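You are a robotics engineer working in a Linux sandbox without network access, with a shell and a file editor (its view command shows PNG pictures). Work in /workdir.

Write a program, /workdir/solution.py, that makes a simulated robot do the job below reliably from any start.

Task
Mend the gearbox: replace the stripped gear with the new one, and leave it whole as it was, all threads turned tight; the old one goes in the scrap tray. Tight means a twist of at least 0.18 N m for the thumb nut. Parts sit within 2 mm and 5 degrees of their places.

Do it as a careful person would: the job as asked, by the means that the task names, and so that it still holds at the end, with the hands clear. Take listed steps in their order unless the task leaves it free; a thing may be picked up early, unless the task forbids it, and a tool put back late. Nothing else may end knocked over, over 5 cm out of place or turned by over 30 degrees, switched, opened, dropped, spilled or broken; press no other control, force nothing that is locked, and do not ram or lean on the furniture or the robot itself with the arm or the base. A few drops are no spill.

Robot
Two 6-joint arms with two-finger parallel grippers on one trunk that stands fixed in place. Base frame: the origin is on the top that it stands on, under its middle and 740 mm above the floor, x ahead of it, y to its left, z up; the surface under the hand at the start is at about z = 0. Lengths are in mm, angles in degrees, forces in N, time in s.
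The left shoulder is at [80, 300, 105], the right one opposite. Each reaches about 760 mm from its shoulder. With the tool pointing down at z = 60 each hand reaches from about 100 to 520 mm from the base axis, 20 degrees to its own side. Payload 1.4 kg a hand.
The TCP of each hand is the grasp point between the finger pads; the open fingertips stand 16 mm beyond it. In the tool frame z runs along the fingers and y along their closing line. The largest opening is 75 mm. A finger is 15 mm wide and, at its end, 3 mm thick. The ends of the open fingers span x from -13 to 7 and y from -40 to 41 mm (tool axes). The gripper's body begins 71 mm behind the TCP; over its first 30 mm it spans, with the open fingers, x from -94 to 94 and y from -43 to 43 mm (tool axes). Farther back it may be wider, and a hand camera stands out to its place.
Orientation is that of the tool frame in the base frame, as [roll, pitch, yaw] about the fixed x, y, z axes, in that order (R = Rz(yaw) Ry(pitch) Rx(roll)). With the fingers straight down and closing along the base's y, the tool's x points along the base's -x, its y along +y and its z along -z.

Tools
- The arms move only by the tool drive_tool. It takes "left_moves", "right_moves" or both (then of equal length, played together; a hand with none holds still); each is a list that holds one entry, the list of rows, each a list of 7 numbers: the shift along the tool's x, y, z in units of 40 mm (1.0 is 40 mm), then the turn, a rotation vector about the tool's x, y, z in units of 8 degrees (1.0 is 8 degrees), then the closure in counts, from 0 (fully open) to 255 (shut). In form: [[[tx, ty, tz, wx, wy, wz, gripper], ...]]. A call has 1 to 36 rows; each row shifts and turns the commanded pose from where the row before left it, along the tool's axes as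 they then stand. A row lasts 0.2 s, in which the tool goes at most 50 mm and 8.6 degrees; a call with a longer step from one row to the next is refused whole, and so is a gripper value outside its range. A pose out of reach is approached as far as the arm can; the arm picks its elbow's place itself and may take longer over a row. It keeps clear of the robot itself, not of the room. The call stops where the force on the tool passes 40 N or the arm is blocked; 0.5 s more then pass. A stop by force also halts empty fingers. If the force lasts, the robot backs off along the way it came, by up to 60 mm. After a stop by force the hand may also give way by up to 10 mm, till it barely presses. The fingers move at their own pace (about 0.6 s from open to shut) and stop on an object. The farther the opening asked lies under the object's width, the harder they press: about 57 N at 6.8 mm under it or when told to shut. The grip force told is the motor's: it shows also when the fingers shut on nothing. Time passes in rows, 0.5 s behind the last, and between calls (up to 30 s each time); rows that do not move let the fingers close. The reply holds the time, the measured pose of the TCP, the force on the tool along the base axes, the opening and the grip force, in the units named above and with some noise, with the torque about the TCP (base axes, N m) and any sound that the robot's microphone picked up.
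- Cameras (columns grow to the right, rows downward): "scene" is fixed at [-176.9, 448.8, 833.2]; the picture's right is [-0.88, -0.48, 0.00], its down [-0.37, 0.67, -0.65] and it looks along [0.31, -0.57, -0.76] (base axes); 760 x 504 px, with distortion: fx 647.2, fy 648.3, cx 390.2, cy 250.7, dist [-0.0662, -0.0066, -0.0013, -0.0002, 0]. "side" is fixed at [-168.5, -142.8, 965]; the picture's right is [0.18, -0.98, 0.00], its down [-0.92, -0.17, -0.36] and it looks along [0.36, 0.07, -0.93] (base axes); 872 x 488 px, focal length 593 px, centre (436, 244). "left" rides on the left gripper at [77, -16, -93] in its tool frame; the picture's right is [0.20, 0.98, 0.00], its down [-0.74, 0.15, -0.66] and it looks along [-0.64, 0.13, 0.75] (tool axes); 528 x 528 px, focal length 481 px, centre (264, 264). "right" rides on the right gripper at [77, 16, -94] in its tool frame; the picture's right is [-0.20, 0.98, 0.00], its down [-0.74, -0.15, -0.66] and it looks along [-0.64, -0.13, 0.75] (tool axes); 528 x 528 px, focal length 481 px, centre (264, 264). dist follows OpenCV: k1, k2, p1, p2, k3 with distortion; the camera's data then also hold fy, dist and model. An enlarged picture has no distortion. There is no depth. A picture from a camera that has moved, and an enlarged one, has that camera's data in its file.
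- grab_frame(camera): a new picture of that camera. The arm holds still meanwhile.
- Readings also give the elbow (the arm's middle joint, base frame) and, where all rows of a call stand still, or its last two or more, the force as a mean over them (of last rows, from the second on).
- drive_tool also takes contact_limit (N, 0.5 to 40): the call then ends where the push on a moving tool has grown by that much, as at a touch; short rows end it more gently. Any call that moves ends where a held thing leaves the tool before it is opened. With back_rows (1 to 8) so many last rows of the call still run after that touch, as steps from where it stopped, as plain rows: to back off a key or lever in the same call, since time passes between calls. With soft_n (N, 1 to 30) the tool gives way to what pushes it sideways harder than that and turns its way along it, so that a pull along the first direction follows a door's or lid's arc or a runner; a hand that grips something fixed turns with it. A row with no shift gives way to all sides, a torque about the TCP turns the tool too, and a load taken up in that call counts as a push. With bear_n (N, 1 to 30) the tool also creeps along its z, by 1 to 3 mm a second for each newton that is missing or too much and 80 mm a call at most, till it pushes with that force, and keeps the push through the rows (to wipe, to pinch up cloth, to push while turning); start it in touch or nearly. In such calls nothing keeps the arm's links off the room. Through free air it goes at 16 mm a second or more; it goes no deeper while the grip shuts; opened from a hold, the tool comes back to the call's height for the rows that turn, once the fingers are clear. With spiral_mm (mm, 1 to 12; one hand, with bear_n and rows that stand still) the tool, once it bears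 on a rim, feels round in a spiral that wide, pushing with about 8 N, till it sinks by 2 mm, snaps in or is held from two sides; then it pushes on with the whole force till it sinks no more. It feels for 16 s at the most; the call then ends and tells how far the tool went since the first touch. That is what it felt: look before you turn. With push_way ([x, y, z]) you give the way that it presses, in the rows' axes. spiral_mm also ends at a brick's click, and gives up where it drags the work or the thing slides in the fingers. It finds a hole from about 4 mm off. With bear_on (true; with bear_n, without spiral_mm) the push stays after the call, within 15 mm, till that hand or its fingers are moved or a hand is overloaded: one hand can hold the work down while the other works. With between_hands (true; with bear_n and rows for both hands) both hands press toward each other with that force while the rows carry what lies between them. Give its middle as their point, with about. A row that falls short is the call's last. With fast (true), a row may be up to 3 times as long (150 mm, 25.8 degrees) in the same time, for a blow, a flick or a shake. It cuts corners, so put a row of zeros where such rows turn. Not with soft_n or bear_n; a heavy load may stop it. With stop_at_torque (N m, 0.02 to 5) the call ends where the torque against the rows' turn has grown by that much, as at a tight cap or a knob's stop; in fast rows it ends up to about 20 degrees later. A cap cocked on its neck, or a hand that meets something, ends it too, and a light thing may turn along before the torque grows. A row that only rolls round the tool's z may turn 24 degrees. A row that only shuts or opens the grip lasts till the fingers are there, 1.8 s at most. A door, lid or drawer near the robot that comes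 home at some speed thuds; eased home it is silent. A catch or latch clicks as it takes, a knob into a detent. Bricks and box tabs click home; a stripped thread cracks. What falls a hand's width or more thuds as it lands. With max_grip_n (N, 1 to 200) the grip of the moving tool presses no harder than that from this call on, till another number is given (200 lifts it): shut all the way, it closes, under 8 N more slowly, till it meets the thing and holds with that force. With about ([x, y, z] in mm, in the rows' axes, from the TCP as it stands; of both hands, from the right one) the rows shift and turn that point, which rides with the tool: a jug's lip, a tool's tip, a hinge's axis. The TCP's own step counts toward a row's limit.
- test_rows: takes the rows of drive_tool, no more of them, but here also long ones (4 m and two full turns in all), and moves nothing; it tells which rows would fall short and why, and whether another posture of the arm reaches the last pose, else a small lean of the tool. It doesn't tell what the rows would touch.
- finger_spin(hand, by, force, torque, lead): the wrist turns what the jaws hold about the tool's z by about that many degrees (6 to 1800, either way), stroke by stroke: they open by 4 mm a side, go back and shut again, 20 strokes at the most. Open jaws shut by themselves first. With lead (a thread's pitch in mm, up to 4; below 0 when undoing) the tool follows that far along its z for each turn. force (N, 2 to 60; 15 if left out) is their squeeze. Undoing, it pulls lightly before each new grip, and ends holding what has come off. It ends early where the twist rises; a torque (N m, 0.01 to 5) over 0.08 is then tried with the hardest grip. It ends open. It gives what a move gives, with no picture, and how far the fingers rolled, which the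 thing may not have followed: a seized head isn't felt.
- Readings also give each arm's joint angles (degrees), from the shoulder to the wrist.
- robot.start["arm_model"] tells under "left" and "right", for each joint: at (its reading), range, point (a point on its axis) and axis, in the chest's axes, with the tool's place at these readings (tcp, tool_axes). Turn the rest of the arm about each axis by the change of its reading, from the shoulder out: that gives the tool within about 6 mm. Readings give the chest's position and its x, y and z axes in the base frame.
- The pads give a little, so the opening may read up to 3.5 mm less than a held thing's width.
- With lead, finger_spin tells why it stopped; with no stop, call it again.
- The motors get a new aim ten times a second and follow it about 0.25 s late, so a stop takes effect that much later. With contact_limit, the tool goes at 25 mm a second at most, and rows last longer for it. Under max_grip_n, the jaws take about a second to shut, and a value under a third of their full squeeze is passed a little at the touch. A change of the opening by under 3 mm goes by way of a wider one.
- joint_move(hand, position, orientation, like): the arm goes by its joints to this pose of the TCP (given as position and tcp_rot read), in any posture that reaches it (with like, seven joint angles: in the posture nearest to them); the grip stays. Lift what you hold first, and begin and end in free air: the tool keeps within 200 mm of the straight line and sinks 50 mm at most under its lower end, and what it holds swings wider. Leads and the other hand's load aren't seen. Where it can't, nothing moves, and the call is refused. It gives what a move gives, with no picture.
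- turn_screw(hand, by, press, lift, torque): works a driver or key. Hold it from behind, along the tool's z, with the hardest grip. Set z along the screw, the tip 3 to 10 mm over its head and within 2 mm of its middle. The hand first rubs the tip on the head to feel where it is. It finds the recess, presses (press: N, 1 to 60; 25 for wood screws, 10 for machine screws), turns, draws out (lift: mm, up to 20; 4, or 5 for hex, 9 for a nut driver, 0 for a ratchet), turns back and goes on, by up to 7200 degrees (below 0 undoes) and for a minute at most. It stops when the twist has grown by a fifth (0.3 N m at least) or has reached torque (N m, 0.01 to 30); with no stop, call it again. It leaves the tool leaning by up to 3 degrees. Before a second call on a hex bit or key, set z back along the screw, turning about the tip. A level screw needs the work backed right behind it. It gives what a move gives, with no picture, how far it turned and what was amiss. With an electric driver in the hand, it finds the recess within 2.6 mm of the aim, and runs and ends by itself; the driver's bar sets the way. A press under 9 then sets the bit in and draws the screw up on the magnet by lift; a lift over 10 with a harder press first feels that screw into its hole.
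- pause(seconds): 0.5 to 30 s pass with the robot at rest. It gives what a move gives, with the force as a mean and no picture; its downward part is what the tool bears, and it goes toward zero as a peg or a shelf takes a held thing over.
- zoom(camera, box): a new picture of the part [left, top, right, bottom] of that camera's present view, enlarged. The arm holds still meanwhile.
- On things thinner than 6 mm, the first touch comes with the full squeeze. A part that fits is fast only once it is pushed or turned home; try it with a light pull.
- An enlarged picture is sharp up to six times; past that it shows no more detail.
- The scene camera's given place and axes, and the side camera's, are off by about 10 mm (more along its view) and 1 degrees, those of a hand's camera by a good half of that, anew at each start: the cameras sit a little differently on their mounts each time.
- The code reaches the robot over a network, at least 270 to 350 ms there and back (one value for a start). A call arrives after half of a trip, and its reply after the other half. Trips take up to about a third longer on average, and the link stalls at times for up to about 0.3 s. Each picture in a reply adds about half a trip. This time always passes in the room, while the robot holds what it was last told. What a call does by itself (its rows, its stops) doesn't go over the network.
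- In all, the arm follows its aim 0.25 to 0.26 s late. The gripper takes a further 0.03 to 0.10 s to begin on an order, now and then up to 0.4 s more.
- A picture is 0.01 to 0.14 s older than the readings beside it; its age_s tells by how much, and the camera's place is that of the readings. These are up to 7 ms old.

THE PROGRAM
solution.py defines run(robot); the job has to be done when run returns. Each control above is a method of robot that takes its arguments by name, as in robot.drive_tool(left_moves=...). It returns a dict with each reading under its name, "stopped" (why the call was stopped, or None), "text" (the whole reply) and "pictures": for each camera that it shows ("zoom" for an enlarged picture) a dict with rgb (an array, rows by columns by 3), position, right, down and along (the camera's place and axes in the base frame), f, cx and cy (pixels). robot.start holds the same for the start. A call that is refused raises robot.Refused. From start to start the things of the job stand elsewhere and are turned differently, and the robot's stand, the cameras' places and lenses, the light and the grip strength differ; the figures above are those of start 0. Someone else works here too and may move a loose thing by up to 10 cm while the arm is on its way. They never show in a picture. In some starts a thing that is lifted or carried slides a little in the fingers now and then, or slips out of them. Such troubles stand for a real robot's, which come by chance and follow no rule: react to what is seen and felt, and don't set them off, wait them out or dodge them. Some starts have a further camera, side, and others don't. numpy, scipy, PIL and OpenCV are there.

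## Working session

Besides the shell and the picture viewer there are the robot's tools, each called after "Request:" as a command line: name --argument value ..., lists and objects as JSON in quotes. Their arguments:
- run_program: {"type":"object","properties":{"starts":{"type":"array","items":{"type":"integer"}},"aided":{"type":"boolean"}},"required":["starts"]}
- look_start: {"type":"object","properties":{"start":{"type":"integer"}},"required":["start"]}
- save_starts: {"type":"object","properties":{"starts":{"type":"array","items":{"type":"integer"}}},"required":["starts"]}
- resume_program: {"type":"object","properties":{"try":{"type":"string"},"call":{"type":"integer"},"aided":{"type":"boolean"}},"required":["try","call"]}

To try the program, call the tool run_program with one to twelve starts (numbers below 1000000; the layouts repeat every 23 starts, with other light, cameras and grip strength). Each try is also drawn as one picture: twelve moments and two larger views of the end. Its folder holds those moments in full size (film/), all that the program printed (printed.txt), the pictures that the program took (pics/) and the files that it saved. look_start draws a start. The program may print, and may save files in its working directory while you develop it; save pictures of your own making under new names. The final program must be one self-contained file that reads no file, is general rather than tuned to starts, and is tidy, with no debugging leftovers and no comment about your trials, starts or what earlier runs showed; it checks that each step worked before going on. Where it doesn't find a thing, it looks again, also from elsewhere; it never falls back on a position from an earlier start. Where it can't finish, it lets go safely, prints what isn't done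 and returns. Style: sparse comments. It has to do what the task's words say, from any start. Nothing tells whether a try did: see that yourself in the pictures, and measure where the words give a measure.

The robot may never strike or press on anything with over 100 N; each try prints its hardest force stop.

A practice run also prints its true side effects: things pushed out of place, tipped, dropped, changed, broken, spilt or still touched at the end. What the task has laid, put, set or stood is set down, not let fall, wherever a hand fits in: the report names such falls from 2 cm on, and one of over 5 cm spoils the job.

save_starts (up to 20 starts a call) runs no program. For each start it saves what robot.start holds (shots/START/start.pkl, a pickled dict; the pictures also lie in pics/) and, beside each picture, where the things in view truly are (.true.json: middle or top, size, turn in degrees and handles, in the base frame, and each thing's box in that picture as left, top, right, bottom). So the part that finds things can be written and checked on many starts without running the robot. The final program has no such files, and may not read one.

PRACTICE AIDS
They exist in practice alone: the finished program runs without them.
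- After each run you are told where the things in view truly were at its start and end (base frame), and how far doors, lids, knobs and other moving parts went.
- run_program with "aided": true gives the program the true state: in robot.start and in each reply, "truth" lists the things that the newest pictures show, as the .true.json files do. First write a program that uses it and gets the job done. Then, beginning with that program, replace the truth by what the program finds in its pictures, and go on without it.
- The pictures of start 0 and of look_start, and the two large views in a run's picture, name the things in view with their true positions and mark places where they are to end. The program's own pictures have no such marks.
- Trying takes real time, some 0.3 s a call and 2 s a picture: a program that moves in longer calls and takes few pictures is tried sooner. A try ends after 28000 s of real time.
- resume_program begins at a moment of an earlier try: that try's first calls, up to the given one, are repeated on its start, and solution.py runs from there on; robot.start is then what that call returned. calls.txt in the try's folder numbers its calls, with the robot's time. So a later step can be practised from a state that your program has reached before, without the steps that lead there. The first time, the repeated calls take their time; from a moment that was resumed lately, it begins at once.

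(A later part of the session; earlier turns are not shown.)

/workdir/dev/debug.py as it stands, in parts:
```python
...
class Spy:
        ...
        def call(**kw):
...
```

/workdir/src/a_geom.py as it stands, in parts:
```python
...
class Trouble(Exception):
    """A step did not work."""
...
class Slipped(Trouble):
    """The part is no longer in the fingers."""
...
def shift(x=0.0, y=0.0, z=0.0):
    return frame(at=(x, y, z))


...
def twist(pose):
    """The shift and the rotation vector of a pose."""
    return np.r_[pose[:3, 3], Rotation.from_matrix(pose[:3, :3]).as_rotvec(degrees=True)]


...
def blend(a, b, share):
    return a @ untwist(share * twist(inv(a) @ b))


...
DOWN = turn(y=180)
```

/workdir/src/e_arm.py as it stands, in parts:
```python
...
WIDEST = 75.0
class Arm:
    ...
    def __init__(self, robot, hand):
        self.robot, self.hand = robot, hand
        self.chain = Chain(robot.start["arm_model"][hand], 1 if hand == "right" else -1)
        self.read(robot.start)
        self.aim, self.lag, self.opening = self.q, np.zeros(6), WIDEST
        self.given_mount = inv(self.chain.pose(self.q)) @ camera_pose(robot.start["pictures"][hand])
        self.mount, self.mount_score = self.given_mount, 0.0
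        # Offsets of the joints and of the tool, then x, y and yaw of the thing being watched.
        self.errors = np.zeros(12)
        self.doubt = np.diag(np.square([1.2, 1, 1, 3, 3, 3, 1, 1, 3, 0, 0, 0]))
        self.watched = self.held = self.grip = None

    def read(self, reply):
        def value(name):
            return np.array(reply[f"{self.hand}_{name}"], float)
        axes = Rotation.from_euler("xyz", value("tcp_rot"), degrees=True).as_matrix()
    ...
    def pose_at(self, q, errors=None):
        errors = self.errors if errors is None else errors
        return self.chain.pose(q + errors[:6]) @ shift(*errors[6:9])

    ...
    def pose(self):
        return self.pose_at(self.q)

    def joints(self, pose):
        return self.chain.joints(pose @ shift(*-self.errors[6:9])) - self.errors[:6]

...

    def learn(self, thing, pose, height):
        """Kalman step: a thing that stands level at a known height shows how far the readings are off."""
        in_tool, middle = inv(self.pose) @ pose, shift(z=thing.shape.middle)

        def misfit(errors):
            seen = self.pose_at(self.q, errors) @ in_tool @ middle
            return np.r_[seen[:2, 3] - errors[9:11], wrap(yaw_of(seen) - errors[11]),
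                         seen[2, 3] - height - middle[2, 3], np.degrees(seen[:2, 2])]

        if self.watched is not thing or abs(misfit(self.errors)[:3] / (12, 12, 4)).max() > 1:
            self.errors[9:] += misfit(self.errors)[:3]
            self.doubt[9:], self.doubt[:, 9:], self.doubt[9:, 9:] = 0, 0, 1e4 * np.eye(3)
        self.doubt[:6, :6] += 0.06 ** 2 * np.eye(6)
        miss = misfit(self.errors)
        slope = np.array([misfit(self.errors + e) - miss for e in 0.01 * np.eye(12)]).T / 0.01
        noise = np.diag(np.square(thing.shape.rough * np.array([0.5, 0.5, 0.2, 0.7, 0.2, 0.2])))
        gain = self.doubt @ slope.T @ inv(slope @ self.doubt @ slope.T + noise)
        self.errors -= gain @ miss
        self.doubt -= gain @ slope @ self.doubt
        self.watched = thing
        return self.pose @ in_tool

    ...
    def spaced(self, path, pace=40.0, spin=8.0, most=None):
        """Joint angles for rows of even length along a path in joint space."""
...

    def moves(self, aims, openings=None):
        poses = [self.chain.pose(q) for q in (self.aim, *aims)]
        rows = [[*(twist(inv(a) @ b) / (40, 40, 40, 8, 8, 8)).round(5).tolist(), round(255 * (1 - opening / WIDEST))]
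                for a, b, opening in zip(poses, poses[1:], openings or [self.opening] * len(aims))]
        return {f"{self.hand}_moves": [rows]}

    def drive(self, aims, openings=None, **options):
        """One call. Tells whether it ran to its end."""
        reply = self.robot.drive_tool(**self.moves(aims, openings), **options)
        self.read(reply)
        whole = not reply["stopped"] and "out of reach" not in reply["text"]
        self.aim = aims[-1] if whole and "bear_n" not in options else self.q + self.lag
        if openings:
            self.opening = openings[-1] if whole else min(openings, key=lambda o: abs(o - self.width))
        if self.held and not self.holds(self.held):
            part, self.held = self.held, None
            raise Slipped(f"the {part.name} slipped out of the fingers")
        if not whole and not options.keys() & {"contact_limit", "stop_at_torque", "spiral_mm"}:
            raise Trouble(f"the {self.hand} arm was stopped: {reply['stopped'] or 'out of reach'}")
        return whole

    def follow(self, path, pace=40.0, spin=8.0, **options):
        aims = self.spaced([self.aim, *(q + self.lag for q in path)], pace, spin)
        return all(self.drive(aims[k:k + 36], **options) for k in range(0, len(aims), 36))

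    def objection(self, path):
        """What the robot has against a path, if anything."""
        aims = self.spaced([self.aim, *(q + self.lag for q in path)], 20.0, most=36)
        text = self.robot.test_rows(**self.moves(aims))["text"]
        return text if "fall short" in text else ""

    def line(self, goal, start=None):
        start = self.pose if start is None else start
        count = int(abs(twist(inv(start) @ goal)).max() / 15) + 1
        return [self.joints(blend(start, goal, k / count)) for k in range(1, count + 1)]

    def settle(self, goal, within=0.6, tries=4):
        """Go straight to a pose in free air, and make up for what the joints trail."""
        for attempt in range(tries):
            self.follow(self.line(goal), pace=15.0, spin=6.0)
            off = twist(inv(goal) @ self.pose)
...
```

```bash
cd /workdir && cat src/f_room.py src/g_sight.py
```

```text
# ---------------------------------------------------------------- the room, and ways through it

PARKED = np.array([-40.0, -15, 105, 78, 90, 0])


def to_segment(points, a, b):
    along = np.subtract(b, a)
    share = np.clip((points - a) @ along / (along @ along), 0, 1)
    return norm(points - a - share[:, None] * along, axis=1)


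def to_block(points, pose, a, b, top):
    over = abs(put(inv(pose), points)) - (a, b, top)
    return norm(np.maximum(over, 0), axis=1) + np.minimum(over.max(1), 0)


class Room:
    """What may be in the way: the robot, the things of the job, and whatever hides the mat."""

    CELL, CORNER, CELLS = 10.0, np.array([-300.0, -800.0]), (100, 160)

    def __init__(self, arms, things):
        self.arms, self.things = arms, things
        self.grid = np.indices(self.CELLS).transpose(1, 2, 0) * self.CELL + self.CORNER
        self.carved, self.misplaced = {}, {}
        self.heights = self.padded = np.full(self.CELLS, 400, np.float32)

    def carve(self, view, camera="hands"):
        """Nothing stands higher than a ray that reaches the mat."""
        mat = cv2.medianBlur(view.colours["mat"].astype(np.uint8), 3)
        heights = self.carved.setdefault(camera, np.full(self.CELLS, 400, np.float32))
        for z in (*range(0, 100, 15), *range(100, int(min(300, view.pose[2, 3] - 20)), 20)):
            free = view.sample(mat, view.project(np.insert(self.grid, 2, z, axis=2)), cv2.INTER_NEAREST)
            heights[(free > 0) & (heights > z)] = z
        moved = [np.roll(h, np.round(self.misplaced.get(name, np.zeros(2)) / -self.CELL).astype(int), (0, 1))
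                 for name, h in self.carved.items()]
        self.heights = np.min(moved, axis=0)
        self.padded = cv2.dilate(self.heights, cv2.getStructuringElement(cv2.MORPH_ELLIPSE, (7, 7)))

    def cells(self, points):
        index = np.round((np.asarray(points)[..., :2] - self.CORNER) / self.CELL).astype(int)
        return tuple(np.moveaxis(np.clip(index, 0, np.subtract(self.CELLS, 1)), -1, 0))

    def lying(self, but=()):
        return [t for t in self.things if t.pose is not None and t not in (*but, *(a.held for a in self.arms))]

    def crowding(self, arm, q, but=()):
        """A cost for how near the hand, its load and the forearm come to things."""
        half, pose = max(arm.opening, 15) / 2, arm.pose_at(q)
        balls = [(-50, 0, -62, 37), (-44, 0, -150, 65), (86, 16 * arm.chain.side, -88, 15)]
        for s in (1, -1):
            balls += [(0, s * half, 10, 7), (-5, s * (half + 5), -25, 16), (-82, s * 31, -55, 14)]
        if arm.held:
            a, b, _ = arm.held.shape.blocks[0]
            corners = put(arm.grip, list(product(np.linspace(6 - a, a - 6, int(a // 20) + 1), (6 - b, b - 6), [5])))
            balls += [(*corner, 6) for corner in corners]
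        elbow, wrist, _ = (f[:3, 3] for f in arm.chain.frames(q))
        points = np.vstack([put(pose, np.array(balls)[:, :3]), np.linspace(wrist, elbow, 5)])
        radii = np.r_[np.array(balls)[:, 3], [40] * 5]
        own = [to_segment(points, (0, 0, 0), (0, 0, 53)) - 44, to_segment(points, (0, 0, 70), (-157, 0, 537)) - 21,
               *(to_segment(points, (*a.chain.foot, 0), (*a.chain.foot, 68)) - 62 for a in self.arms),
               np.r_[to_segment(points[:-5], (*arm.chain.foot, 105), elbow) - 45, [99] * 5]]
        things = [to_block(points, t.pose, *block) for t in self.lying(but) for block in t.shape.blocks]
        gaps = np.min(own + things, axis=0) - radii
        sunk = self.padded[self.cells(points)] + 10 + radii - points[:, 2]
        return 2 * np.square(np.maximum(1 - gaps / 22, 0)).sum() + 0.25 * np.clip(sunk / 30, 0, 1).sum()

    def routes(self, arm, goal, but):
        """Ways up, over and down to a pose, the clearest first."""
        def column(pose, top):
            rises = np.linspace(0, max(top - pose[2, 3], 0), int(max(top - pose[2, 3], 0) / 30) + 2)[1:]
            return [arm.joints(arm.eased(shift(z=rise) @ pose)) for rise in rises if rise > 1]

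        ways = []
        for top, pulled in product((0, 75, 110, 145, 180, 220), (False, True)):
            up, down = [arm.q, *column(arm.pose, top)], [*column(goal, top)[::-1], arm.joints(goal)]
            if pulled and top > 100:
                up += [np.r_[q[0], PARKED[1:5], q[5]] for q in np.linspace(up[-1], down[0], 5)[[1, 3]]]
            elif pulled:
                continue
            samples = arm.spaced(up + down, 30.0, 15.0)
            ways.append((sum(0.08 + self.crowding(arm, q, but) for q in samples), up[1:] + down))
        return [way for _, way in sorted(ways, key=lambda w: w[0])]

    def ranked(self, arm, plans, but=()):
        """Plans (cost, poses, label) that lie within the joints' limits, the best first."""
        found = []
        for cost, poses, label in plans:
            path = [arm.joints(pose) for pose in poses]
            room = min(arm.chain.room(q) for q in path)
            if room > 3:
                cost += max(self.crowding(arm, q, but) for q in path) + 2 / room + (path[0][5] / 250) ** 2
                found.append((cost, poses, label))
        return sorted(found, key=lambda plan: plan[0])

    def approach(self, arm, plans, but=(), dearest=30.0):
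        """Go to the first pose of the best plan that the robot can follow to its end. Gives its label."""
        for cost, poses, label in self.ranked(arm, plans, but)[:60]:
            onward = [q for a, b in zip(poses, poses[1:]) for q in arm.line(b, a)]
            if cost > dearest or "no clear posture" in arm.objection([arm.joints(poses[0]), *onward]):
                continue
            for way in self.routes(arm, poses[0], ())[:4]:
                if not arm.objection(way + onward):
                    arm.follow(way, pace=30.0 if arm.held else 38.0)
                    return label
        raise OutOfReach(f"the {arm.hand} hand finds no way there")

    def park(self, arm):
        if abs(arm.q - PARKED).max() > 5:
            self.approach(arm, [(0, [arm.pose_at(PARKED)], None)])

    def free_spots(self, part, arms, near):
        """Poses on bare mat in easy reach of these arms, the best first, with their costs."""
        free, points = self.heights == 0, np.insert(self.grid, 2, 0, axis=2).reshape(-1, 3)
        for thing in self.lying([part]):
            free &= to_block(points, thing.pose, *thing.shape.blocks[0][:2], 200).reshape(self.CELLS) > 15
        clear = cv2.distanceTransform(free.astype(np.uint8), cv2.DIST_L2, 5) * self.CELL
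        a, b, _ = part.shape.blocks[0]
        cost = norm(self.grid - near[:2], axis=2) / 400
        for arm in arms:
            offset = self.grid - arm.chain.foot
            cost += np.maximum(abs(norm(offset, axis=2) - 270) - 60, 0) / 60 + np.maximum(20 - offset[..., 0], 0) / 60
        spots = []
        for yaw in range(0, 180, 30) if a > b else (0,):
            ends = [self.grid + s * (a - b) * turn(z=yaw)[:2, 0] for s in (-1, 0, 1)]
            margin = np.min([clear[self.cells(end)] for end in ends], axis=0) - 1.25 * b
            total = np.where(margin > 8, cost + np.maximum(50 - margin, 0) / 15, np.inf)
            for _ in range(3):
                best = np.unravel_index(total.argmin(), self.CELLS)
                if np.isfinite(total[best]):
                    spots.append((total[best], flat(*self.grid[best], yaw)))
                    total[norm(self.grid - self.grid[best], axis=2) < 60] = np.inf
        return sorted(spots, key=lambda spot: spot[0])


# ---------------------------------------------------------------- finding things

class Thing:
    """A thing of the job. Its patch is a colour, an area, a height and the radius of a ring within it."""

    def __init__(self, name, shape, patch, seat=None):
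        self.name, self.shape, self.patch, self.seat = name, shape, patch, seat
        self.pose = None


class Bench:
    """The things of the job, and where the cameras last saw them."""

    def __init__(self, robot):
        self.robot = robot
        self.arms = [Arm(robot, hand) for hand in ("left", "right")]
        self.box = Thing("gearbox", Box(), ("amber", 950, 98, 6))
        self.nut = Thing("thumb nut", Nut(), ("amber", 950, 14, 6), 84.0)
        self.cover = Thing("cover", Cover(), ("black", 650, 12, 7), 68.0)
        self.old = Thing("stripped gear", Gear(16), ("amber", 1300, 9, 13), 46.0)
        self.new = Thing("new gear", Gear(16), ("white", 1350, 9, 13), 46.0)
        self.tray = Thing("scrap tray", Tray(), ("red", 12500, 18, 35))
        self.mounted = {part: shift(z=part.seat) for part in (self.old, self.cover, self.nut)}
        self.room = Room(self.arms, [self.box, self.nut, self.cover, self.old, self.new, self.tray])
        self.cameras = [name for name in ("scene", "side") if name in robot.start["pictures"]]
        self.overviews = []

    def overview(self, pictures=None):
        for name in self.cameras:
            view = View((pictures or self.robot.grab_frame(camera=name)["pictures"])[name])
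            self.room.carve(view, name)
            self.overviews.append((name, view))

    def survey(self):
        self.overview(self.robot.start["pictures"])
        for arm in self.arms:
            arm.follow([np.r_[arm.q[0], PARKED[1:]], PARKED], pace=30.0)
            self.view(arm)
        self.find(self.box)
        on_top = put(self.box.pose, (0, 0, self.box.patch[2]))
        for name, view in self.overviews:
            for point, _ in view.patches(*self.box.patch[:3]):
                if norm(point - on_top) < 70:
                    self.room.misplaced[name] = (point - on_top)[:2]

    def hints(self, thing):
        """Where the fixed cameras suggest a thing to be, the likeliest first."""
        self.overview()
        ring = 1.2 * thing.shape.blocks[0][0] + np.array([10, 18])
        found = []
        for age, (name, view) in enumerate(self.overviews[:-7:-1]):
            for point, share in view.patches(*thing.patch[:3]):
                likely = view.share_around("mat", point * (1, 1, 0.4), ring) - 0.3 * abs(np.log(share))
                if likely > 0.1 and min(norm(point[:2] - arm.chain.foot) for arm in self.arms) < 480:
                    point[:2] -= self.room.misplaced.get(name, 0)
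                    found.append((likely - 0.4 * (age >= len(self.cameras)), point))
        return [point for _, point in sorted(found, key=lambda f: -f[0])]

    def places_to_look(self, thing):
        """The hints, and then the whole bench, outward from where the thing was."""
        known = thing if thing.pose is not None else self.box
        last = np.array([200.0, 0.0]) if known.pose is None else known.pose[:2, 3]
        bench = sorted(product(range(-10, 400, 110), range(-550, 551, 110)), key=lambda p: norm(p - last))
        for k, point in enumerate([last, *bench]):
            if k % 5 == 0:
                yield from self.hints(thing)[:5]
            yield np.r_[point, thing.patch[2]]

    def find(self, thing):
        tried = []
        for point in self.places_to_look(thing):
            if all(norm(point - other) > 35 for other in tried):
                tried.append(point)
                arm = self.nearest_arm(point)
                if self.gaze(arm, point) and self.look(arm, thing):
                    return
        raise Trouble(f"the {thing.name} is nowhere to be seen")

    def nearest_arm(self, point):
        return min(self.arms, key=lambda arm: norm(point[:2] - arm.chain.foot))

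    def go(self, arm, plans, but=(), dearest=30.0):
        for other in self.arms:
            if other is not arm:
                self.room.park(other)
        return self.room.approach(arm, plans, but, dearest)

    def gaze(self, arm, point):
        """Bring a point into the clear upper part of the hand's picture."""
        if not arm.held:
            arm.open(WIDEST)
        plans = []
        for yaw, lean, distance in product(range(0, 360, 20), (-25, -10, 5, 20), (170, 215, 260)):
            pose = shift(*point) @ turn(z=yaw) @ turn(y=lean) @ DOWN
            pose = pose @ shift(*-put(arm.mount, distance * np.array([0, -0.22, 0.975])))
            plans.append((abs(lean) / 60 + abs(pose[2, 3] - 160) / 80, [pose], None))
        try:
            self.go(arm, plans, dearest=4.0)
        except OutOfReach:
            return False
        return True

    def view(self, arm):
        """A picture from the hand; it also shows how a held part sits in the fingers."""
        view = arm.view()
        if arm.held:
            pose, score = refit(view, arm.held.shape, arm.pose @ arm.grip, 8.0, (3, 3, 3, 3, 3, 6))
            if score > 0.5:
                arm.grip = inv(arm.pose) @ pose
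            view.blockers.append((arm.held.shape, arm.pose @ arm.grip))
        if arm.held is not self.cover:
            self.room.carve(view)
        return view

    def outline(self, thing):
        if thing is not self.box:
            return thing.shape
        return Group(thing.shape, *((part.shape, seat) for part, seat in self.mounted.items()))

    def is_there(self, view, thing, pose, score):
        if score < 0.5 or thing is self.box:
            return score > 0.5
        colour, _, height, radius = thing.patch
        ring = put(pose, circle(radius, height, 24)[:, :3])
        pixels = view.project(ring)[view.sees(ring)]
        return len(pixels) > 4 and view.sample(view.colours[colour].astype(np.float32), pixels).mean() > 0.3

    def sightings(self, view, thing):
        """Fits near where the thing was, then at the patches of its colour."""
        shape, (colour, area, height, _) = self.outline(thing), thing.patch
        span = 60.0 if thing is self.tray else 14.0
        if thing.pose is not None:
            yield refit(view, shape, thing.pose, 16.0)
        if thing is self.box and self.nut not in self.mounted:
            colour, area, height, span = "blue", 1900, 56, 60.0
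        period = thing.shape.period or 1
        for point, _ in sorted(view.patches(colour, area, height), key=lambda p: abs(np.log(p[1])))[:3]:
            guesses = [flat(*point[:2], yaw) for yaw in np.arange(0, period, 3.75 if period < 90 else 6)]
            pose, score = locate(view, shape, guesses, span, (9, 9, 9, 3, 3, 9))
            if score > 0.2 and thing is self.box:
                yield max((refit(view, shape, pose @ turn(z=flip)) for flip in (0, 180)),
                          key=lambda fit: fit[1] + self.right_way_round(view, fit[0]))
            elif score > 0.2:
                yield refit(view, shape, pose)

    def right_way_round(self, view, pose):
        """The box's x points to its blue gear."""
        if self.box.pose is not None:
            return pose[:3, 0] @ self.box.pose[:3, 0]
        ring = view.project(put(pose, circle(14, 54, 24, self.box.shape.neighbours[1][1])[:, :3]))
        return 0.5 * view.sample(view.tones[1] - view.tones[0], ring).mean()

    def look(self, arm, thing):
        """Take a picture and renew the thing's pose. Gives the view, or None if the thing is not in it."""
        view = self.view(arm)
        for pose, score in self.sightings(view, thing):
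            if self.is_there(view, thing, pose, score):
                if thing.pose is not None:
                    pose = unturned(thing.shape, pose, thing.pose)
                thing.pose = arm.learn(thing, pose, 0.0) if tilt_of(pose) < 10 and abs(pose[2, 3]) < 30 else pose
                self.note_mounted()
                relearnt = thing.pose @ inv(pose)
                view.pose, view.blockers = relearnt @ view.pose, [(s, relearnt @ p) for s, p in view.blockers]
                return view
        return None

    def note_mounted(self):
        for part, seat in self.mounted.items():
            part.pose = self.box.pose @ seat

    def look_at_box(self, arm):
        view = self.look(arm, self.box) or self.look(arm, self.box)
        if not view:
            self.find(self.box)
            raise Trouble("the gearbox was not where it had been")
        return view

    def seat_of(self, view, part, slack=(0.5, 0.5, 4, 2, 2, 6)):
        """How a mounted part sits on the shaft, in the box's frame."""
        seat = self.mounted[part]
        view.blockers.append((self.box.shape, self.box.pose))
        yaws = (-7.5, 0, 7.5) if 0 < part.shape.period < 90 else (0,)
        guesses = [self.box.pose @ flat(0, 0, yaw_of(seat) + yaw, part.seat + z) for yaw in yaws for z in (0, 2, 4, 6, 8)]
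        pose, score = max((snap(view, part.shape, g, g, slack, (5, 3, 3)) for g in guesses), key=lambda f: f[1])
        view.blockers.pop()
        return inv(self.box.pose) @ pose if self.is_there(view, part, pose, score) else None

    def meshing_yaws(self, view):
        """The yaw that each neighbour's teeth ask of the middle gear."""
        yaws = []
        for teeth, x in self.box.shape.neighbours:
            gear = Gear(teeth)
            guesses = [self.box.pose @ flat(x, 0, k * gear.period / 6, self.new.seat) for k in range(6)]
            fits = [snap(view, gear, g, g, (0.4, 0.4, 0.3, 0.2, 0.2, 6), (5, 3, 3)) for g in guesses]
            phase = yaw_of(inv(self.box.pose) @ max(fits, key=lambda f: f[1])[0])
            yaws.append(-wrap(phase - gear.period / 2, gear.period) * teeth / 16)
        return yaws
```

```bash
cd /workdir && cat src/h_job.py && cat dev/debug.py build.sh lg.sh
```

```text
# ---------------------------------------------------------------- the job

def upright(pose):
    """The pose without its yaw."""
    return pose @ turn(z=-yaw_of(pose))


def hold(part, yaw, lean=0.0):
    """The tool's pose for gripping a part, in the part's frame."""
    return flat(0, 0, yaw, part.shape.grip_height - 10 + abs(lean) / 12) @ turn(y=lean) @ shift(z=10) @ DOWN


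class Job(Bench):
    @property
    def fitter(self):
        """The arm that works on the box."""
        return self.nearest_arm(self.box.pose[:3, 3])

    def on_shaft(self, z, yaw=0.0):
        return upright(self.box.pose) @ flat(0, 0, yaw, z)

    def askew(self, pose):
        """A cost for a tool pose whose camera does not look across the box."""
        return 0.3 * (pose[:3, 0] @ self.box.pose[:3, 0]) ** 2

    # ---- loose parts

    def pick_up(self, arm, part, yaws=None):
        def lying():
            middle = put(part.pose, (0, 0, part.shape.middle))
            return upright(part.pose) if tilt_of(part.pose) > 5 else shift(*middle) @ shift(z=-part.shape.middle)

        arm.open(part.shape.grip_width + 20)
        plans = []
        for (cost, yaw), lean in product(yaws or [(0, yaw) for yaw in range(0, 360, 10)], (0, 12, -12, 24, -24)):
            grip = hold(part, yaw, lean)
            plans.append((cost + abs(lean) / 4, [lying() @ shift(z=35) @ grip, lying() @ grip], grip))
        grip, expected = self.go(arm, plans, [part]), part.pose
        for height in (15, 0):
            if not self.look(arm, part):
                self.find(part)
                raise Moved(f"the {part.name} was not where it had been")
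            if norm((part.pose - expected)[:2, 3]) > 12:
                raise Moved(f"the {part.name} was not where it had been")
            arm.settle(lying() @ shift(z=height) @ grip, 1.5 if height else 1.0, 2 if height else 3)
        arm.shut(part)
        arm.follow(arm.line(shift(z=20) @ arm.pose), pace=10.0)
        self.view(arm)

    def set_down(self, arm, spots, but=()):
        """Stand the held part on the best of some spots (cost, pose)."""
        part, plans = arm.held, []
        for (cost, spot), yaw in product(spots, range(0, 360, 180 if part is self.cover else 20)):
            level = spot @ turn(z=yaw) @ inv(arm.grip)
            low = arm.eased(level)
            lean = tilt_of(inv(level) @ low)
            low = shift(*(spot - low @ arm.grip)[:3, 3] + (0, 0, 0.4 * lean)) @ low
            if lean < (16 if part is self.old else 1):
                plans.append((cost + lean / 8, [arm.eased(shift(z=50) @ low), low], low))
        low = self.go(arm, plans, but)
        return low

    def release(self, arm, low):
        part = arm.held
        arm.follow(arm.line(shift(z=22) @ low), pace=15.0)
        for _ in range(3):
            arm.feel(shift(z=-8) @ low)
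            if arm.pose[2, 3] < low[2, 3] + 6:
                break
        else:
            raise Trouble(f"the {part.name} met something on its way down")
        part.pose = arm.pose @ arm.grip
        arm.open(part.shape.grip_width + 16)
        arm.follow(arm.line(arm.eased(shift(z=35) @ arm.pose)), pace=15.0)
        if not self.look(arm, part):
            raise Slipped(f"the {part.name} did not stay where it was put")

    def lay_aside(self, arm, arms=None):
        part = arm.held
        self.release(arm, self.set_down(arm, self.room.free_spots(part, arms or [arm], self.box.pose[:3, 3])))

    def fetch(self, part, yaws=None):
        """Get a loose part into the fitter's hand, upright."""
        if part.pose is None:
            self.find(part)
        for _ in range(6):
            arm = self.fitter
            if norm(part.pose[:2, 3] - arm.chain.foot) > 400:
                arm = self.nearest_arm(part.pose[:3, 3])
            try:
                try:
                    self.pick_up(arm, part, yaws and yaws())
                except OutOfReach:
                    arm = next(other for other in self.arms if other is not arm)
                    self.pick_up(arm, part)
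            except Moved:
                continue
            if arm is self.fitter and tilt_of(DOWN @ arm.grip) < 7:
                return
            self.lay_aside(arm, [arm, self.fitter])
        raise Trouble(f"the {part.name} could not be fetched")

    # ---- parts on the shaft

    def lift_off(self, part):
        arm, clear = self.fitter, self.box.shape.stud + 8
        arm.open(part.shape.grip_width + 14)
        plans = []
        for yaw in range(0, 360, 10):
            poses = [self.on_shaft(z) @ hold(part, yaw) for z in (clear, part.seat)]
            plans.append((self.askew(poses[0]), poses, hold(part, yaw)))
        grip = self.go(arm, plans, [self.box, *self.mounted])
        for z in (part.seat + 14, part.seat):
            self.look_at_box(arm)
            arm.settle(self.on_shaft(z) @ grip, 0.8, 3)
        arm.shut(part)
        del self.mounted[part]
        self.draw_up(arm)

    def draw_up(self, arm):
        for _ in range(4):
            sits = inv(self.box.pose) @ arm.pose @ arm.grip
            goal = self.box.pose @ flat(0, 0, yaw_of(sits), self.box.shape.stud + 8) @ inv(arm.grip)
            if arm.feel(goal, 9.0, 5.0):
                self.view(arm)
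                return
        raise Trouble(f"the {arm.held.name} sticks on the shaft")

    def line_up(self, arm, z, yaw):
        """Bring the held part onto the shaft's axis, at a yaw in the box's frame."""
        for _ in range(3):
            self.look_at_box(arm)
            goal = self.box.pose @ flat(0, 0, yaw, z) @ inv(arm.grip)
            off = twist(inv(goal) @ arm.pose)
            if norm(off[:2]) < 0.7 and abs(off[2]) < 2.5 and norm(off[3:]) < 0.8:
                return
            arm.settle(goal, 0.5, 3)

    def height_on_shaft(self, arm):
        return (inv(self.box.pose) @ arm.pose @ arm.grip)[2, 3]

    def slide_on(self, part, yaws):
        """Put the held part over the stud and down to its seat, at one of these yaws."""
        arm, stud = self.fitter, self.box.shape.stud

        def tool(z, yaw):
            return self.box.pose @ flat(0, 0, yaw, z) @ inv(arm.grip)

        plans = [(self.askew(tool(0, yaw)), [tool(stud + 14, yaw), tool(part.seat, yaw)], yaw) for yaw in yaws]
        yaw = self.go(arm, plans, [self.box, *self.mounted])
        if part is self.new:
            first, second = self.meshing_yaws(self.look_at_box(arm))
            yaw += first + wrap(second - first, part.shape.period) / 2
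        self.line_up(arm, stud + 4, yaw)
        for _ in range(3):
            if arm.feel(tool(part.seat + 11, yaw), 5.0):
                break
        else:
            raise Trouble(f"the {part.name} does not go onto the shaft")
        self.line_up(arm, part.seat + 11, yaw)
        arm.feel(tool(part.seat - 3, yaw), 4.0, 2.0)
        for swing in (1.5, 3, 6, 12):
            if self.height_on_shaft(arm) < part.seat + 1.3:
                break
            z = self.height_on_shaft(arm)
            arm.follow([arm.joints(tool(z, yaw + s * swing)) for s in (1, -1, 0)], spin=swing / 3, bear_n=3)
            arm.feel(tool(part.seat - 3, yaw), 4.0, 2.0)
        else:
            raise Trouble(f"the {part.name} does not go down to its seat")
        arm.open(part.shape.grip_width + 14)
        self.mounted[part] = flat(0, 0, yaw, part.seat)
        arm.follow(arm.line(tool(stud + 4, yaw)), pace=15.0)
        seat = self.seat_of(self.look_at_box(arm), part)
        if seat is None or seat[2, 3] > part.seat + 1.5 or tilt_of(seat) > 3:
            raise Trouble(f"the {part.name} does not sit as it should")

    # ---- the thumb nut

    def reach_for_nut(self, grip):
        """Go over the stud with room to turn. Gives the yaws at the two ends of a stroke."""
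        arm, plans = self.fitter, []
        for middle, half in product(range(0, 360, 10), (75, 55, 35)):
            poses = [self.on_shaft(z, middle + s * half) @ grip for z, s in ((106, 0), (106, 1), (84, 1), (84, 0), (84, -1))]
            plans.append(((75 - half) / 20 + self.askew(poses[0]), poses, (middle - half, middle + half)))
        return self.go(arm, plans, [self.box, *self.mounted])

    def roll(self, arm, z, start, end, grip, spin=20.0):
        count = int(np.ceil(abs(end - start) / spin))
        return [arm.joints(self.on_shaft(z + (yaw - start) / 360, yaw) @ grip) + arm.lag
                for yaw in np.linspace(start, end, count + 1)]

    def stroke(self, arm, z, start, end):
        """Grip the nut, turn it, let go and turn back, in one call."""
        aims, wide = self.roll(arm, z, start, end, hold(self.nut, 0)), arm.opening
        shut = [self.nut.shape.grip_width - 7] * (len(aims) + 1)
        arm.drive([aims[0], *aims, aims[-1], *aims[::-1]], [wide, *shut] + [wide] * len(aims), fast=True)
        arm.lag += 0.5 * (arm.aim - arm.q - arm.lag)
        arm.watched = None

    def nut_height(self, arm):
        seat = self.seat_of(self.look_at_box(arm), self.nut, (0.15, 0.15, 4, 0.5, 0.5, 1))
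        if seat is None:
            raise Trouble("the thumb nut is not on the stud")
        self.mounted[self.nut] = shift(z=seat[2, 3])
        self.note_mounted()
        return seat[2, 3]

    def straddle_nut(self, arm, undoing):
        """Look from both ends of the stroke, then put the open fingers around the nut."""
        grip = hold(self.nut, 0)
        arm.open(self.nut.shape.grip_width + 16)
        start, end = self.reach_for_nut(grip)[::1 if undoing else -1]
        self.look_at_box(arm)
        for yaw in (end, (start + end) / 2, start):
            arm.follow(arm.line(self.on_shaft(108, yaw) @ grip))
            self.look_at_box(arm)
        z = self.nut_height(arm)
        arm.settle(self.on_shaft(z, start) @ grip)
        return z, start, end

    def comes_off(self, arm):
        """Pull lightly on the held nut."""
        before = arm.pose
        arm.feel(shift(*7 * self.box.pose[:3, 2]) @ before, 5.0, 1.2)
        return (arm.pose - before)[2, 3] > 3.5

    def unscrew(self):
        arm, grip = self.fitter, hold(self.nut, 0)
        z, start, end = self.straddle_nut(arm, True)
        for count in range(int(11 * 360 / (end - start))):
            if count % 3 == 0:
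                z = self.nut_height(arm)
            if z < self.box.shape.stud - 2.4:
                self.stroke(arm, z, start, end)
            else:
                arm.settle(self.on_shaft(z, start) @ grip, 1.0, 2)
                self.nut.pose = self.on_shaft(z)
                arm.shut(self.nut)
                aims = self.roll(arm, z, start, end, grip)
                arm.drive(aims[1:], fast=True)
                if self.comes_off(arm):
                    del self.mounted[self.nut]
                    self.draw_up(arm)
                    return
                arm.held = None
                arm.drive([aims[-1], *aims[::-1]], [arm.opening] + [48] * len(aims), fast=True)
            z += (end - start) / 360
        raise Trouble("the thumb nut does not come off")

    # ---- the steps

    def remove_nut(self):
        self.unscrew()
        self.lay_aside(self.fitter)

    def remove_cover(self):
        self.lift_off(self.cover)
        self.cover_hold = yaw_of(inv(self.fitter.grip) @ DOWN)
        self.lay_aside(self.fitter)

    def scrap_old_gear(self):
        arm = self.fitter
        self.find(self.tray)
        self.lift_off(self.old)
        for _ in range(2):
            floor = flat(*self.tray.pose[:2, 3], yaw_of(self.tray.pose), self.tray.shape.floor)
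            low = self.set_down(arm, [(abs(x) / 50, floor @ shift(x)) for x in (0, -24, 24)], [self.tray])
            before = self.tray.pose
            if not self.look(arm, self.tray):
                raise Trouble("the scrap tray is not where it was")
            if norm((self.tray.pose - before)[:2, 3]) < 6:
                break
        self.release(arm, low)

    def fit_new_gear(self):
        self.fetch(self.new)
        self.slide_on(self.new, np.arange(16) * 22.5)

    def fit_cover(self):
        self.fetch(self.cover, lambda: [((d / 25) ** 2, yaw_of(self.cover.pose) + self.cover_hold + d)
                                        for d in range(-40, 41, 10)])
        self.slide_on(self.cover, [0])

    def fit_nut(self):
        self.fetch(self.nut)

    def steps(self):
        return [self.survey, self.remove_nut, self.remove_cover, self.scrap_old_gear, self.fit_new_gear,
                self.fit_cover, self.fit_nut]


def run(robot):
    for step in Job(robot).steps():
        step()


# ======================= development only
import pickle, time, traceback, sys, os
np.set_printoptions(precision=1, suppress=True, linewidth=220)
LOG = None
T0 = time.time()
def say(*a):
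    print(f'[{Spy.n} {Spy.t:.0f}]', *a, file=LOG, flush=True)
class Spy:
    n = 0; t = 0; truth = None; pic = 0
    def __init__(s, robot): s.r = robot; s.start = robot.start; s.Refused = robot.Refused
    def __getattr__(s, name):
        if name.startswith('__'): raise AttributeError(name)
        def call(**kw):
            Spy.n += 1
            r = getattr(s.r, name)(**kw)
            Spy.t = r.get('time', Spy.t); Spy.last = r
            if name not in ('test_rows', 'grab_frame', 'zoom'):
                h = 'left' if 'left_moves' in kw or kw.get('hand') == 'left' else 'right'
                ex = [l[:130] for l in r['text'].split('\n') if not l.startswith(('left_', 'right_', 'chest', 'time', 'right joints allow', 'left joints allow', 'stops so far', 'truth'))]
                who = '<'.join(f.name for f in traceback.extract_stack()[-3:-7:-1] if f.name not in ('follow', '<genexpr>', 'w'))
                say('  ', h[0], who, len(kw.get(h + '_moves', [[]])[0]), *[f'{k}={v}' for k, v in kw.items() if 'moves' not in k], 'p', np.array(r[h + '_position']), 'F', np.array(r[h + '_force']), 'Tz', r[h + '_torque'][2], 'w', r[h + '_gripper_width'], r[h + '_finger_force'], *ex)
            return r
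        return call
def overlay(view, items, name):
    k = 2; im = cv2.resize(view.rgb[..., ::-1], None, fx=k, fy=k, interpolation=cv2.INTER_CUBIC)
    for shape, pose in items:
        e = visible_edges(view, shape, pose)
        for u in (view.project(put(pose, e[:, :3])) + .5) * k - .5: cv2.circle(im, (int(u[0] * 8), int(u[1] * 8)), 9, (255, 0, 255), -1, cv2.LINE_AA, 3)
    cv2.imwrite(f'o{Spy.n:03d}_{name}.jpg', im, [1, 70])
def spy(cls, name, after):
    f = getattr(cls, name, None)
    if f is None: return
    def w(*a, **k):
        t = time.process_time(); r = f(*a, **k); Spy.cpu = round(time.process_time() - t, 1); after(r, *a, **k); return r
    setattr(cls, name, w)
def six(p): return None if p is None else np.r_[p[:3, 3], np.degrees(p[:2, 2]), yaw_of(p)]
def _there(r, s, view, thing, pose, score): Spy.score = round(float(score), 2); r or say('   not there', thing.name, six(pose), Spy.score)
def _look(r, s, arm, thing, *a, **k):
    say('look', arm.hand[0], thing.name, six(thing.pose) if r else 'NOT SEEN', getattr(Spy, 'score', 0), 'err', arm.errors[:9], 'cpu', Spy.cpu, *(('sits', six(inv(s.box.pose) @ arm.pose @ arm.grip)) if arm.held and thing is s.box else ()))
    if r and OVER: overlay(r, [(s.outline(thing), thing.pose)] + r.blockers[1:], thing.name.split()[-1])
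spy(Bench, 'is_there', _there); spy(Bench, 'look', _look)
spy(Bench, 'view', lambda r, s, arm, *a: arm.held and say('grip', arm.held.name, six(DOWN @ arm.grip)))
spy(Bench, 'seat_of', lambda r, s, v, part, *a: say('seat', part.name, six(r), Spy.score))
spy(Bench, 'meshing_yaws', lambda r, *a: say('mesh', np.array(r)))
spy(Bench, 'hints', lambda r, s, t: say('hints', t.name, *[p[:2].round() for p in r[:6]]))
spy(Arm, 'find_mount', lambda r, s, p: say('mount', s.hand, twist(s.mount @ inv(s.given_mount)), round(s.mount_score, 2)))
spy(Arm, 'settle', lambda r, s, goal, *a, **k: say('settled', twist(inv(goal) @ s.pose), 'lag', s.lag))
spy(Arm, 'objection', lambda r, *a: r and say('   no:', r[22:150]))
spy(Room, 'ranked', lambda r, s, arm, *a: say('ranked', arm.hand[0], len(r), np.array([p[0] for p in r[:4]]), arm.joints(r[0][1][0]).round() if r else '', 'cpu', Spy.cpu))
spy(Room, 'free_spots', lambda r, s, *a: (say('spots', *[(round(float(c), 1), *p[:2, 3].tolist()) for c, p in r[:3]]), cv2.imwrite('heights.png', np.clip(s.heights[::-1, ::-1], 0, 255).astype(np.uint8))))
spy(Job, 'height_on_shaft', lambda r, *a: say('height', round(r, 1)))
_ti = Trouble.__init__
def _tinit(s, *a): _ti(s, *a); say('TROUBLE', type(s).__name__, *a)
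Trouble.__init__ = _tinit
Spy.__reduce__ = lambda s: (int, ())
class _P(pickle.Pickler):
    def persistent_id(s, o): return o.__name__ if isinstance(o, type) and globals().get(o.__name__) is o and o.__module__ == Job.__module__ else None
class _U(pickle.Unpickler):
    def persistent_load(s, n): return globals()[n]
def keep(job, name):
    for _, v in job.overviews:
        for k in ('tones', 'colours', 'slopes'): v.__dict__.pop(k, None)
    with open(f'state_{name}.pkl', 'wb') as f: _P(f).dump((job, Spy.n))
    say('=====', name, 'call', Spy.n, 'real', round(time.time() - T0))
def run(robot):
    global LOG
    LOG = open('log.txt', 'w'); robot = Spy(robot)
    try:
        if RESUME:
            job, Spy.n = _U(open(f'/workdir/runs/{RESUME[0]}/state_{RESUME[1]}.pkl', 'rb')).load()
            for o in (job, *job.arms): o.robot = robot
            if 'exp' in globals(): return exp(job, robot)
        else: job = Job(robot)
        steps = job.steps(); names = [s.__name__ for s in steps]
        for step in steps[names.index(RESUME[1]) if RESUME else 0:]:
            keep(job, step.__name__)
            if step.__name__ == UNTIL: return
            step()
        keep(job, 'end')
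    except Exception:
        say(traceback.format_exc()); print(traceback.format_exc()[-300:])
#!/bin/bash
# build.sh [run state [until [extra file]]]
cd /workdir
{ cat src/[a-y]_*.py dev/debug.py; if [ -n "$1" ]; then echo "RESUME=('$1','$2')"; else echo "RESUME=None"; fi; echo "UNTIL='$3'"; echo "OVER=${OVER:-1}"; [ -n "$4" ] && cat $4; } > solution.py
python3 -c "compile(open('solution.py').read(),'s','exec')"
#!/bin/bash
# lg.sh run [from-pattern] [width] : log without plain moves
awk -v p="${2:-=====}" '$0~p{f=1} f' /workdir/runs/$1*/log.txt | sed 's/stopped in row \([0-9]*\) ([a-z ]*): the force on the tool changed.*/TOUCH \1/; s/  */ /g; s/\[ /[/g; s/ \]/]/g; s/ err \[[^]]*\] cpu [0-9.]*//; s/<run[^ ]*//' | cut -c1-${3:-150}
```

```bash
cd /workdir && cp -r src src_v1 && python3 - <<'EOF'
import re
p='src/e_arm.py'; s=open(p).read()
s=s.replace("        self.aim, self.lag, self.opening = self.q, np.zeros(6), WIDEST\n","        self.opening = WIDEST\n")
s=s.replace("""        self.watched = self.held = self.grip = None

    def read""","""        self.watched = self.held = self.grip = None
        usual = self.chain.joints(shift(*self.chain.foot + (300, 0), 80) @ DOWN)
        self.correct(lambda errors: (self.pose_at(usual, errors) - self.chain.pose(usual))[:3, 3], [2.5] * 3)

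    def read""")
a=s.index("        miss = misfit(self.errors)\n"); b=s.index("        self.watched = thing\n")
s=s[:a]+"        self.correct(misfit, thing.shape.rough * np.array([0.5, 0.5, 0.2, 0.7, 0.2, 0.2]))\n"+s[b:]
s=s.replace('''    def learn(self, thing, pose, height):
        """Kalman step: a thing''','''    def correct(self, misfit, spread):
        """Kalman step toward errors that make the misfit vanish."""
        miss = misfit(self.errors)
        slope = np.array([misfit(self.errors + e) - miss for e in 0.01 * np.eye(12)]).T / 0.01
        gain = self.doubt @ slope.T @ inv(slope @ self.doubt @ slope.T + np.diag(np.square(spread)))
        self.errors -= gain @ miss
        self.doubt -= gain @ slope @ self.doubt

    def learn(self, thing, pose, height):
        """A thing''')
a=s.index("    def moves(self")
s=s[:a]+'''    def moves(self, aims, openings=None):
        """Rows count from the measured pose, which makes up for what the joints trail."""
        poses = [self.chain.pose(q) for q in (self.q, *aims)]
        rows = [[*(twist(inv(a) @ b) / (40, 40, 40, 8, 8, 8)).round(5).tolist(), round(255 * (1 - opening / WIDEST))]
                for a, b, opening in zip(poses, poses[1:], openings or [self.opening] * len(aims))]
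        return {f"{self.hand}_moves": [rows]}

    def drive(self, aims, openings=None, **options):
        """One call. Tells whether it ran to its end."""
        reply = self.robot.drive_tool(**self.moves(aims, openings), **options)
        self.read(reply)
        whole = not reply["stopped"] and "out of reach" not in reply["text"]
        if openings:
            self.opening = openings[-1] if whole else min(openings, key=lambda o: abs(o - self.width))
        if self.held and not self.holds(self.held):
            part, self.held = self.held, None
            raise Slipped(f"the {part.name} slipped out of the fingers")
        if not whole and not options.keys() & {"contact_limit", "stop_at_torque", "spiral_mm"}:
            raise Trouble(f"the {self.hand} arm was stopped: {reply['stopped'] or 'out of reach'}")
        return whole

    def follow(self, path, pace=40.0, spin=8.0, **options):
        while path:
            path = self.spaced([self.q, *path], pace, spin)
            if not self.drive(path[:36], **options):
                return False
            del path[:36]
        return True

    def objection(self, path):
        """What the robot has against a path, if anything."""
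        text = self.robot.test_rows(**self.moves(self.spaced([self.q, *path], 20.0, most=36)))["text"]
        return text if "fall short" in text else ""

    def line(self, goal, start=None):
        start = self.pose if start is None else start
        count = int(abs(twist(inv(start) @ goal)).max() / 15) + 1
        return [self.joints(blend(start, goal, k / count)) for k in range(1, count + 1)]

    def settle(self, goal, within=0.6, tries=4):
        """Go straight to a pose in free air, and again till the hand is there."""
        for attempt in range(tries):
            self.follow(self.line(goal), pace=15.0, spin=6.0)
            off = twist(inv(goal) @ self.pose)
            if norm(off[:3]) > (9 if attempt else 16):
                raise Trouble(f"the {self.hand} hand does not get to its place")
            if max(norm(off[:2]), abs(off[2]) / 1.5, norm(off[3:])) < within:
                return

    def feel(self, goal, limit=4.0, pace=3.0):
        """Go straight toward a pose till something is touched. Tells whether the way was free."""
        return self.follow(self.line(goal), pace=pace, spin=2.0, contact_limit=limit)

    def open(self, opening):
        self.held = None
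        if abs(opening - self.opening) > 1:
            self.drive([self.q], [opening])

    def holds(self, part):
        return self.squeeze > 6 and -5 < self.width - part.shape.grip_width < 4

    def shut(self, part):
        """Close only a little under the part's width, so that nothing thinner can be caught."""
        self.watched = None
        self.drive([self.q] * 2, [part.shape.grip_width - 8.5] * 2)
        if not self.holds(part):
            raise Trouble(f"the fingers did not get hold of the {part.name}")
        self.held, self.grip = part, inv(self.pose) @ part.pose


'''
open(p,'w').write(s)
p='src/h_job.py'; s=open(p).read()
s=s.replace(" @ grip) + arm.lag\n"," @ grip)\n").replace("        arm.lag += 0.5 * (arm.aim - arm.q - arm.lag)\n","")
open(p,'w').write(s)
p='dev/debug.py'; s=open(p).read()
s=s.replace(", 'lag', s.lag))","))")
open(p,'w').write(s)
EOF
grep -n "aim\b\|lag" src/*.py | head; grep "=====" runs/015_start1/log.txt runs/015_start4/log.txt runs/015_start3/log.txt; sed -n 50,64p runs/015_start1/calls.txt | cut -c1-150; ./lg.sh 015_start1 "===== remove_nut" 190 | sed -n 30,75p
```

```text
runs/015_start1/log.txt:[0 0] ===== survey call 0 real 0
runs/015_start1/log.txt:[10 12] ===== remove_nut call 10 real 19
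runs/015_start1/log.txt:[63 145] ===== remove_cover call 63 real 278
runs/015_start1/log.txt:[82 171] ===== scrap_old_gear call 82 real 316
runs/015_start1/log.txt:[121 220] ===== fit_new_gear call 121 real 382
runs/015_start1/log.txt:[160 270] ===== fit_cover call 160 real 458
runs/015_start4/log.txt:[0 0] ===== survey call 0 real 0
runs/015_start4/log.txt:[10 12] ===== remove_nut call 10 real 19
runs/015_start4/log.txt:[64 139] ===== remove_cover call 64 real 242
runs/015_start4/log.txt:[85 166] ===== scrap_old_gear call 85 real 280
runs/015_start4/log.txt:[124 215] ===== fit_new_gear call 124 real 348
runs/015_start3/log.txt:[0 0] ===== survey call 0 real 0
runs/015_start3/log.txt:[10 12] ===== remove_nut call 10 real 21
runs/015_start3/log.txt:[61 144] ===== remove_cover call 61 real 235
runs/015_start3/log.txt:[82 174] ===== scrap_old_gear call 82 real 276
runs/015_start3/log.txt:[112 218] ===== fit_new_gear call 112 real 331
50 126.2 s drive_tool
51 128.1 s drive_tool
52 130.6 s drive_tool
53 132.9 s drive_tool
54 134.0 s drive_tool
55 134.4 s grab_frame
56 135.0 s test_rows
57 135.4 s test_rows
58 138.2 s drive_tool
59 139.5 s drive_tool
60 142.3 s drive_tool
61 143.5 s drive_tool
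62 144.9 s drive_tool
63 145.3 s grab_frame
64 146.8 s drive_tool
[35 77] r stroke<unscrew<remove_nut 20 fast=True p [310.7 -165. 104.8] F [0.5 0.4 0.4] Tz 0.04 w 48.0 0.1
[36 82] r stroke<unscrew<remove_nut 20 fast=True p [312. -164.6 104.4] F [1. 0.9 0.9] Tz 0.01 w 48.0 0.2
[37 88] r stroke<unscrew<remove_nut 20 fast=True p [310.6 -165.8 104.1] F [1.5 -0.1 0.5] Tz 0.03 w 48.0 0.1
[38 88] look r gearbox [313.2 -164.2 0.4 0.2 -0.2 -90.6] 0.79
[38 88] seat thumb nut [-0.2 -0.2 86.8 -0. 0.2 -0.] 0.8
[39 95] r stroke<unscrew<remove_nut 20 fast=True p [311.3 -165.2 104.7] F [0.4 0.2 1.] Tz 0.0 w 47.9 0.1
[40 101] r stroke<unscrew<remove_nut 20 fast=True p [310.8 -165.5 104.6] F [1.1 0.9 -0.2] Tz 0.03 w 48.2 0.0
[41 106] r stroke<unscrew<remove_nut 20 fast=True p [312. -165.2 106.5] F [1.3 0.5 0.7] Tz -0.01 w 48.2 0.1
[42 106] look r gearbox [313.3 -164.6 0.1 0. -0. -90.7] 0.76
[42 106] seat thumb nut [-0.2 -0.1 88.3 0.1 0.2 -0.] 0.79
[43 114] r stroke<unscrew<remove_nut 20 fast=True p [311.4 -166.3 106.4] F [1.3 1.6 0.] Tz 0.03 w 48.0 0.1
[44 115] r settle 1 p [311.3 -164.8 106.5] F [-1.1 0.7 -0.7] Tz 0.02 w 48.0 0.1
[44 115] settled [0.7 0.7 0.1 0.1 0.2 -0.] lag [-0.5 -0.1 0.1 -0.3 0.2 -0.2]
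[45 117] r shut<unscrew<remove_nut 2 p [311.7 -165.1 106.7] F [0.2 1.1 0.1] Tz 0.0 w 29.8 54.1
[46 119] r unscrew<remove_nut 8 fast=True p [313.6 -160.5 107.8] F [1.2 2. 2.6] Tz -0.06 w 29.8 53.2
[47 121] r feel<comes_off 7 contact_limit=5.0 p [314. -160.8 107.8] F [-0.7 0.7 0.8] Tz -0.04 w 30.2 53.0 TOUCH 5
[48 124] r unscrew<remove_nut 10 fast=True p [310.3 -168.3 106.8] F [2. -0.5 0.2] Tz 0.0 w 47.8 0.1
[49 125] r settle 1 p [310.5 -168.1 106.7] F [-0.1 -0.5 0.] Tz -0.02 w 47.8 0.0
[50 126] r settle 1 p [310.7 -166.2 107.8] F [1. 0.5 -0.1] Tz -0.01 w 47.8 0.0
[50 126] settled [-0.1 -0.6 -0.8 -0.2 -0.4 0.1] lag [-0.5 0.4 -0.1 -0.4 -0.6 0.2]
[51 128] r shut<unscrew<remove_nut 2 p [311.6 -165. 107.8] F [2.4 1.1 1.8] Tz -0.01 w 30.2 53.2
[52 131] r unscrew<remove_nut 8 fast=True p [313.9 -160.5 108.1] F [-0.1 1.1 6.8] Tz -0.07 w 30.2 52.9
[53 133] r feel<comes_off 7 contact_limit=5.0 p [314. -160.1 113.5] F [-0.1 -0.6 -0.8] Tz 0.0 w 30.2 53.3
[54 134] r feel<draw_up 1 contact_limit=9.0 p [312.5 -162.1 115.] F [-0.1 -0.6 0.1] Tz 0.03 w 30.2 53.4
[55 134] grip thumb nut [-2.2 -0.3 -20.3 1.2 0.4 55.5]
[55 134] spots (0.4, 190.0, -80.0) (0.4, 310.0, -330.0) (0.4, 220.0, -20.0)
[55 134] ranked r 36 [0.7 0.7 0.8 0.8] [60. 7. 110. 62. 89. -7.] cpu 0.0
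[58 138] r approach<go 10 p [188.5 -77.6 68.9] F [-0.1 1. 0.7] Tz 0.02 w 30.2 52.8
[59 140] r release<lay_aside 2 p [188.5 -77.3 39.5] F [0.9 0.3 0.5] Tz -0.01 w 30.2 53.2
[60 142] r feel<release 11 contact_limit=4.0 p [188.5 -76.4 20.2] F [0.3 0.1 1.] Tz 0.0 w 30.2 52.6 TOUCH 9
[61 144] r open<release<lay_aside<remove_nut 1 p [188. -76. 20.3] F [-0.6 0. -0.2] Tz 0.0 w 48.1 0.1
[62 145] r release<lay_aside 3 p [187.9 -76.6 54.6] F [-0.1 -0.3 0.3] Tz 0.02 w 48.1 0.1
[63 145] look r thumb nut [186.3 -78. 2.7 0.3 0.2 119.7] 0.84
[63 145] ===== remove_cover call 63 real 278
[64 147] r open<lift_off<remove_cover 1 p [188.1 -76.5 54.9] F [0.2 0.4 -0.5] Tz -0.02 w 40.3 0.0
[64 147] ranked r 24 [1.6 1.7 1.7 1.8] [37. 2. 104. 74. 90. -95.] cpu 0.0
[67 151] r approach<go 11 p [310. -162.6 118.] F [-1.6 -0.7 -1.4] Tz -0.01 w 40.3 0.0
[68 151] look r gearbox [313.9 -163.9 0.3 -0.2 -0. -90.6] 0.76
[69 153] r settle 2 p [312.6 -160.7 102.3] F [-1.4 -0.7 0.] Tz 0.03 w 40.3 0.1
[69 153] settled [-0.4 -0.1 -0.4 0. -0.1 0.1] lag [-0.5 0.4 0. -0.5 -0.5 0.1]
[70 153] look r gearbox [313. -163.7 0.3 -0.1 -0. -90.5] 0.76
[71 155] r settle 1 p [312.3 -160.1 88.2] F [1.4 -0.2 2.] Tz -0.02 w 40.3 0.0
[71 155] settled [-0.4 -0.4 0. -0.1 -0.1 -0.] lag [-0.5 0.2 0.2 -0.7 -0.3 0.1]
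[72 156] r shut<lift_off<remove_cover 2 p [312.5 -160.5 88.2] F [0.4 -0.4 2.5] Tz -0.05 w 24.2 53.7
[73 159] r feel<draw_up 7 contact_limit=9.0 p [313.5 -160.7 117.4] F [0.1 0.1 -1.2] Tz -0.03 w 24.2 53.7
[74 159] grip cover [-0.7 -0.2 -21.5 0.1 0.1 139.6]
```

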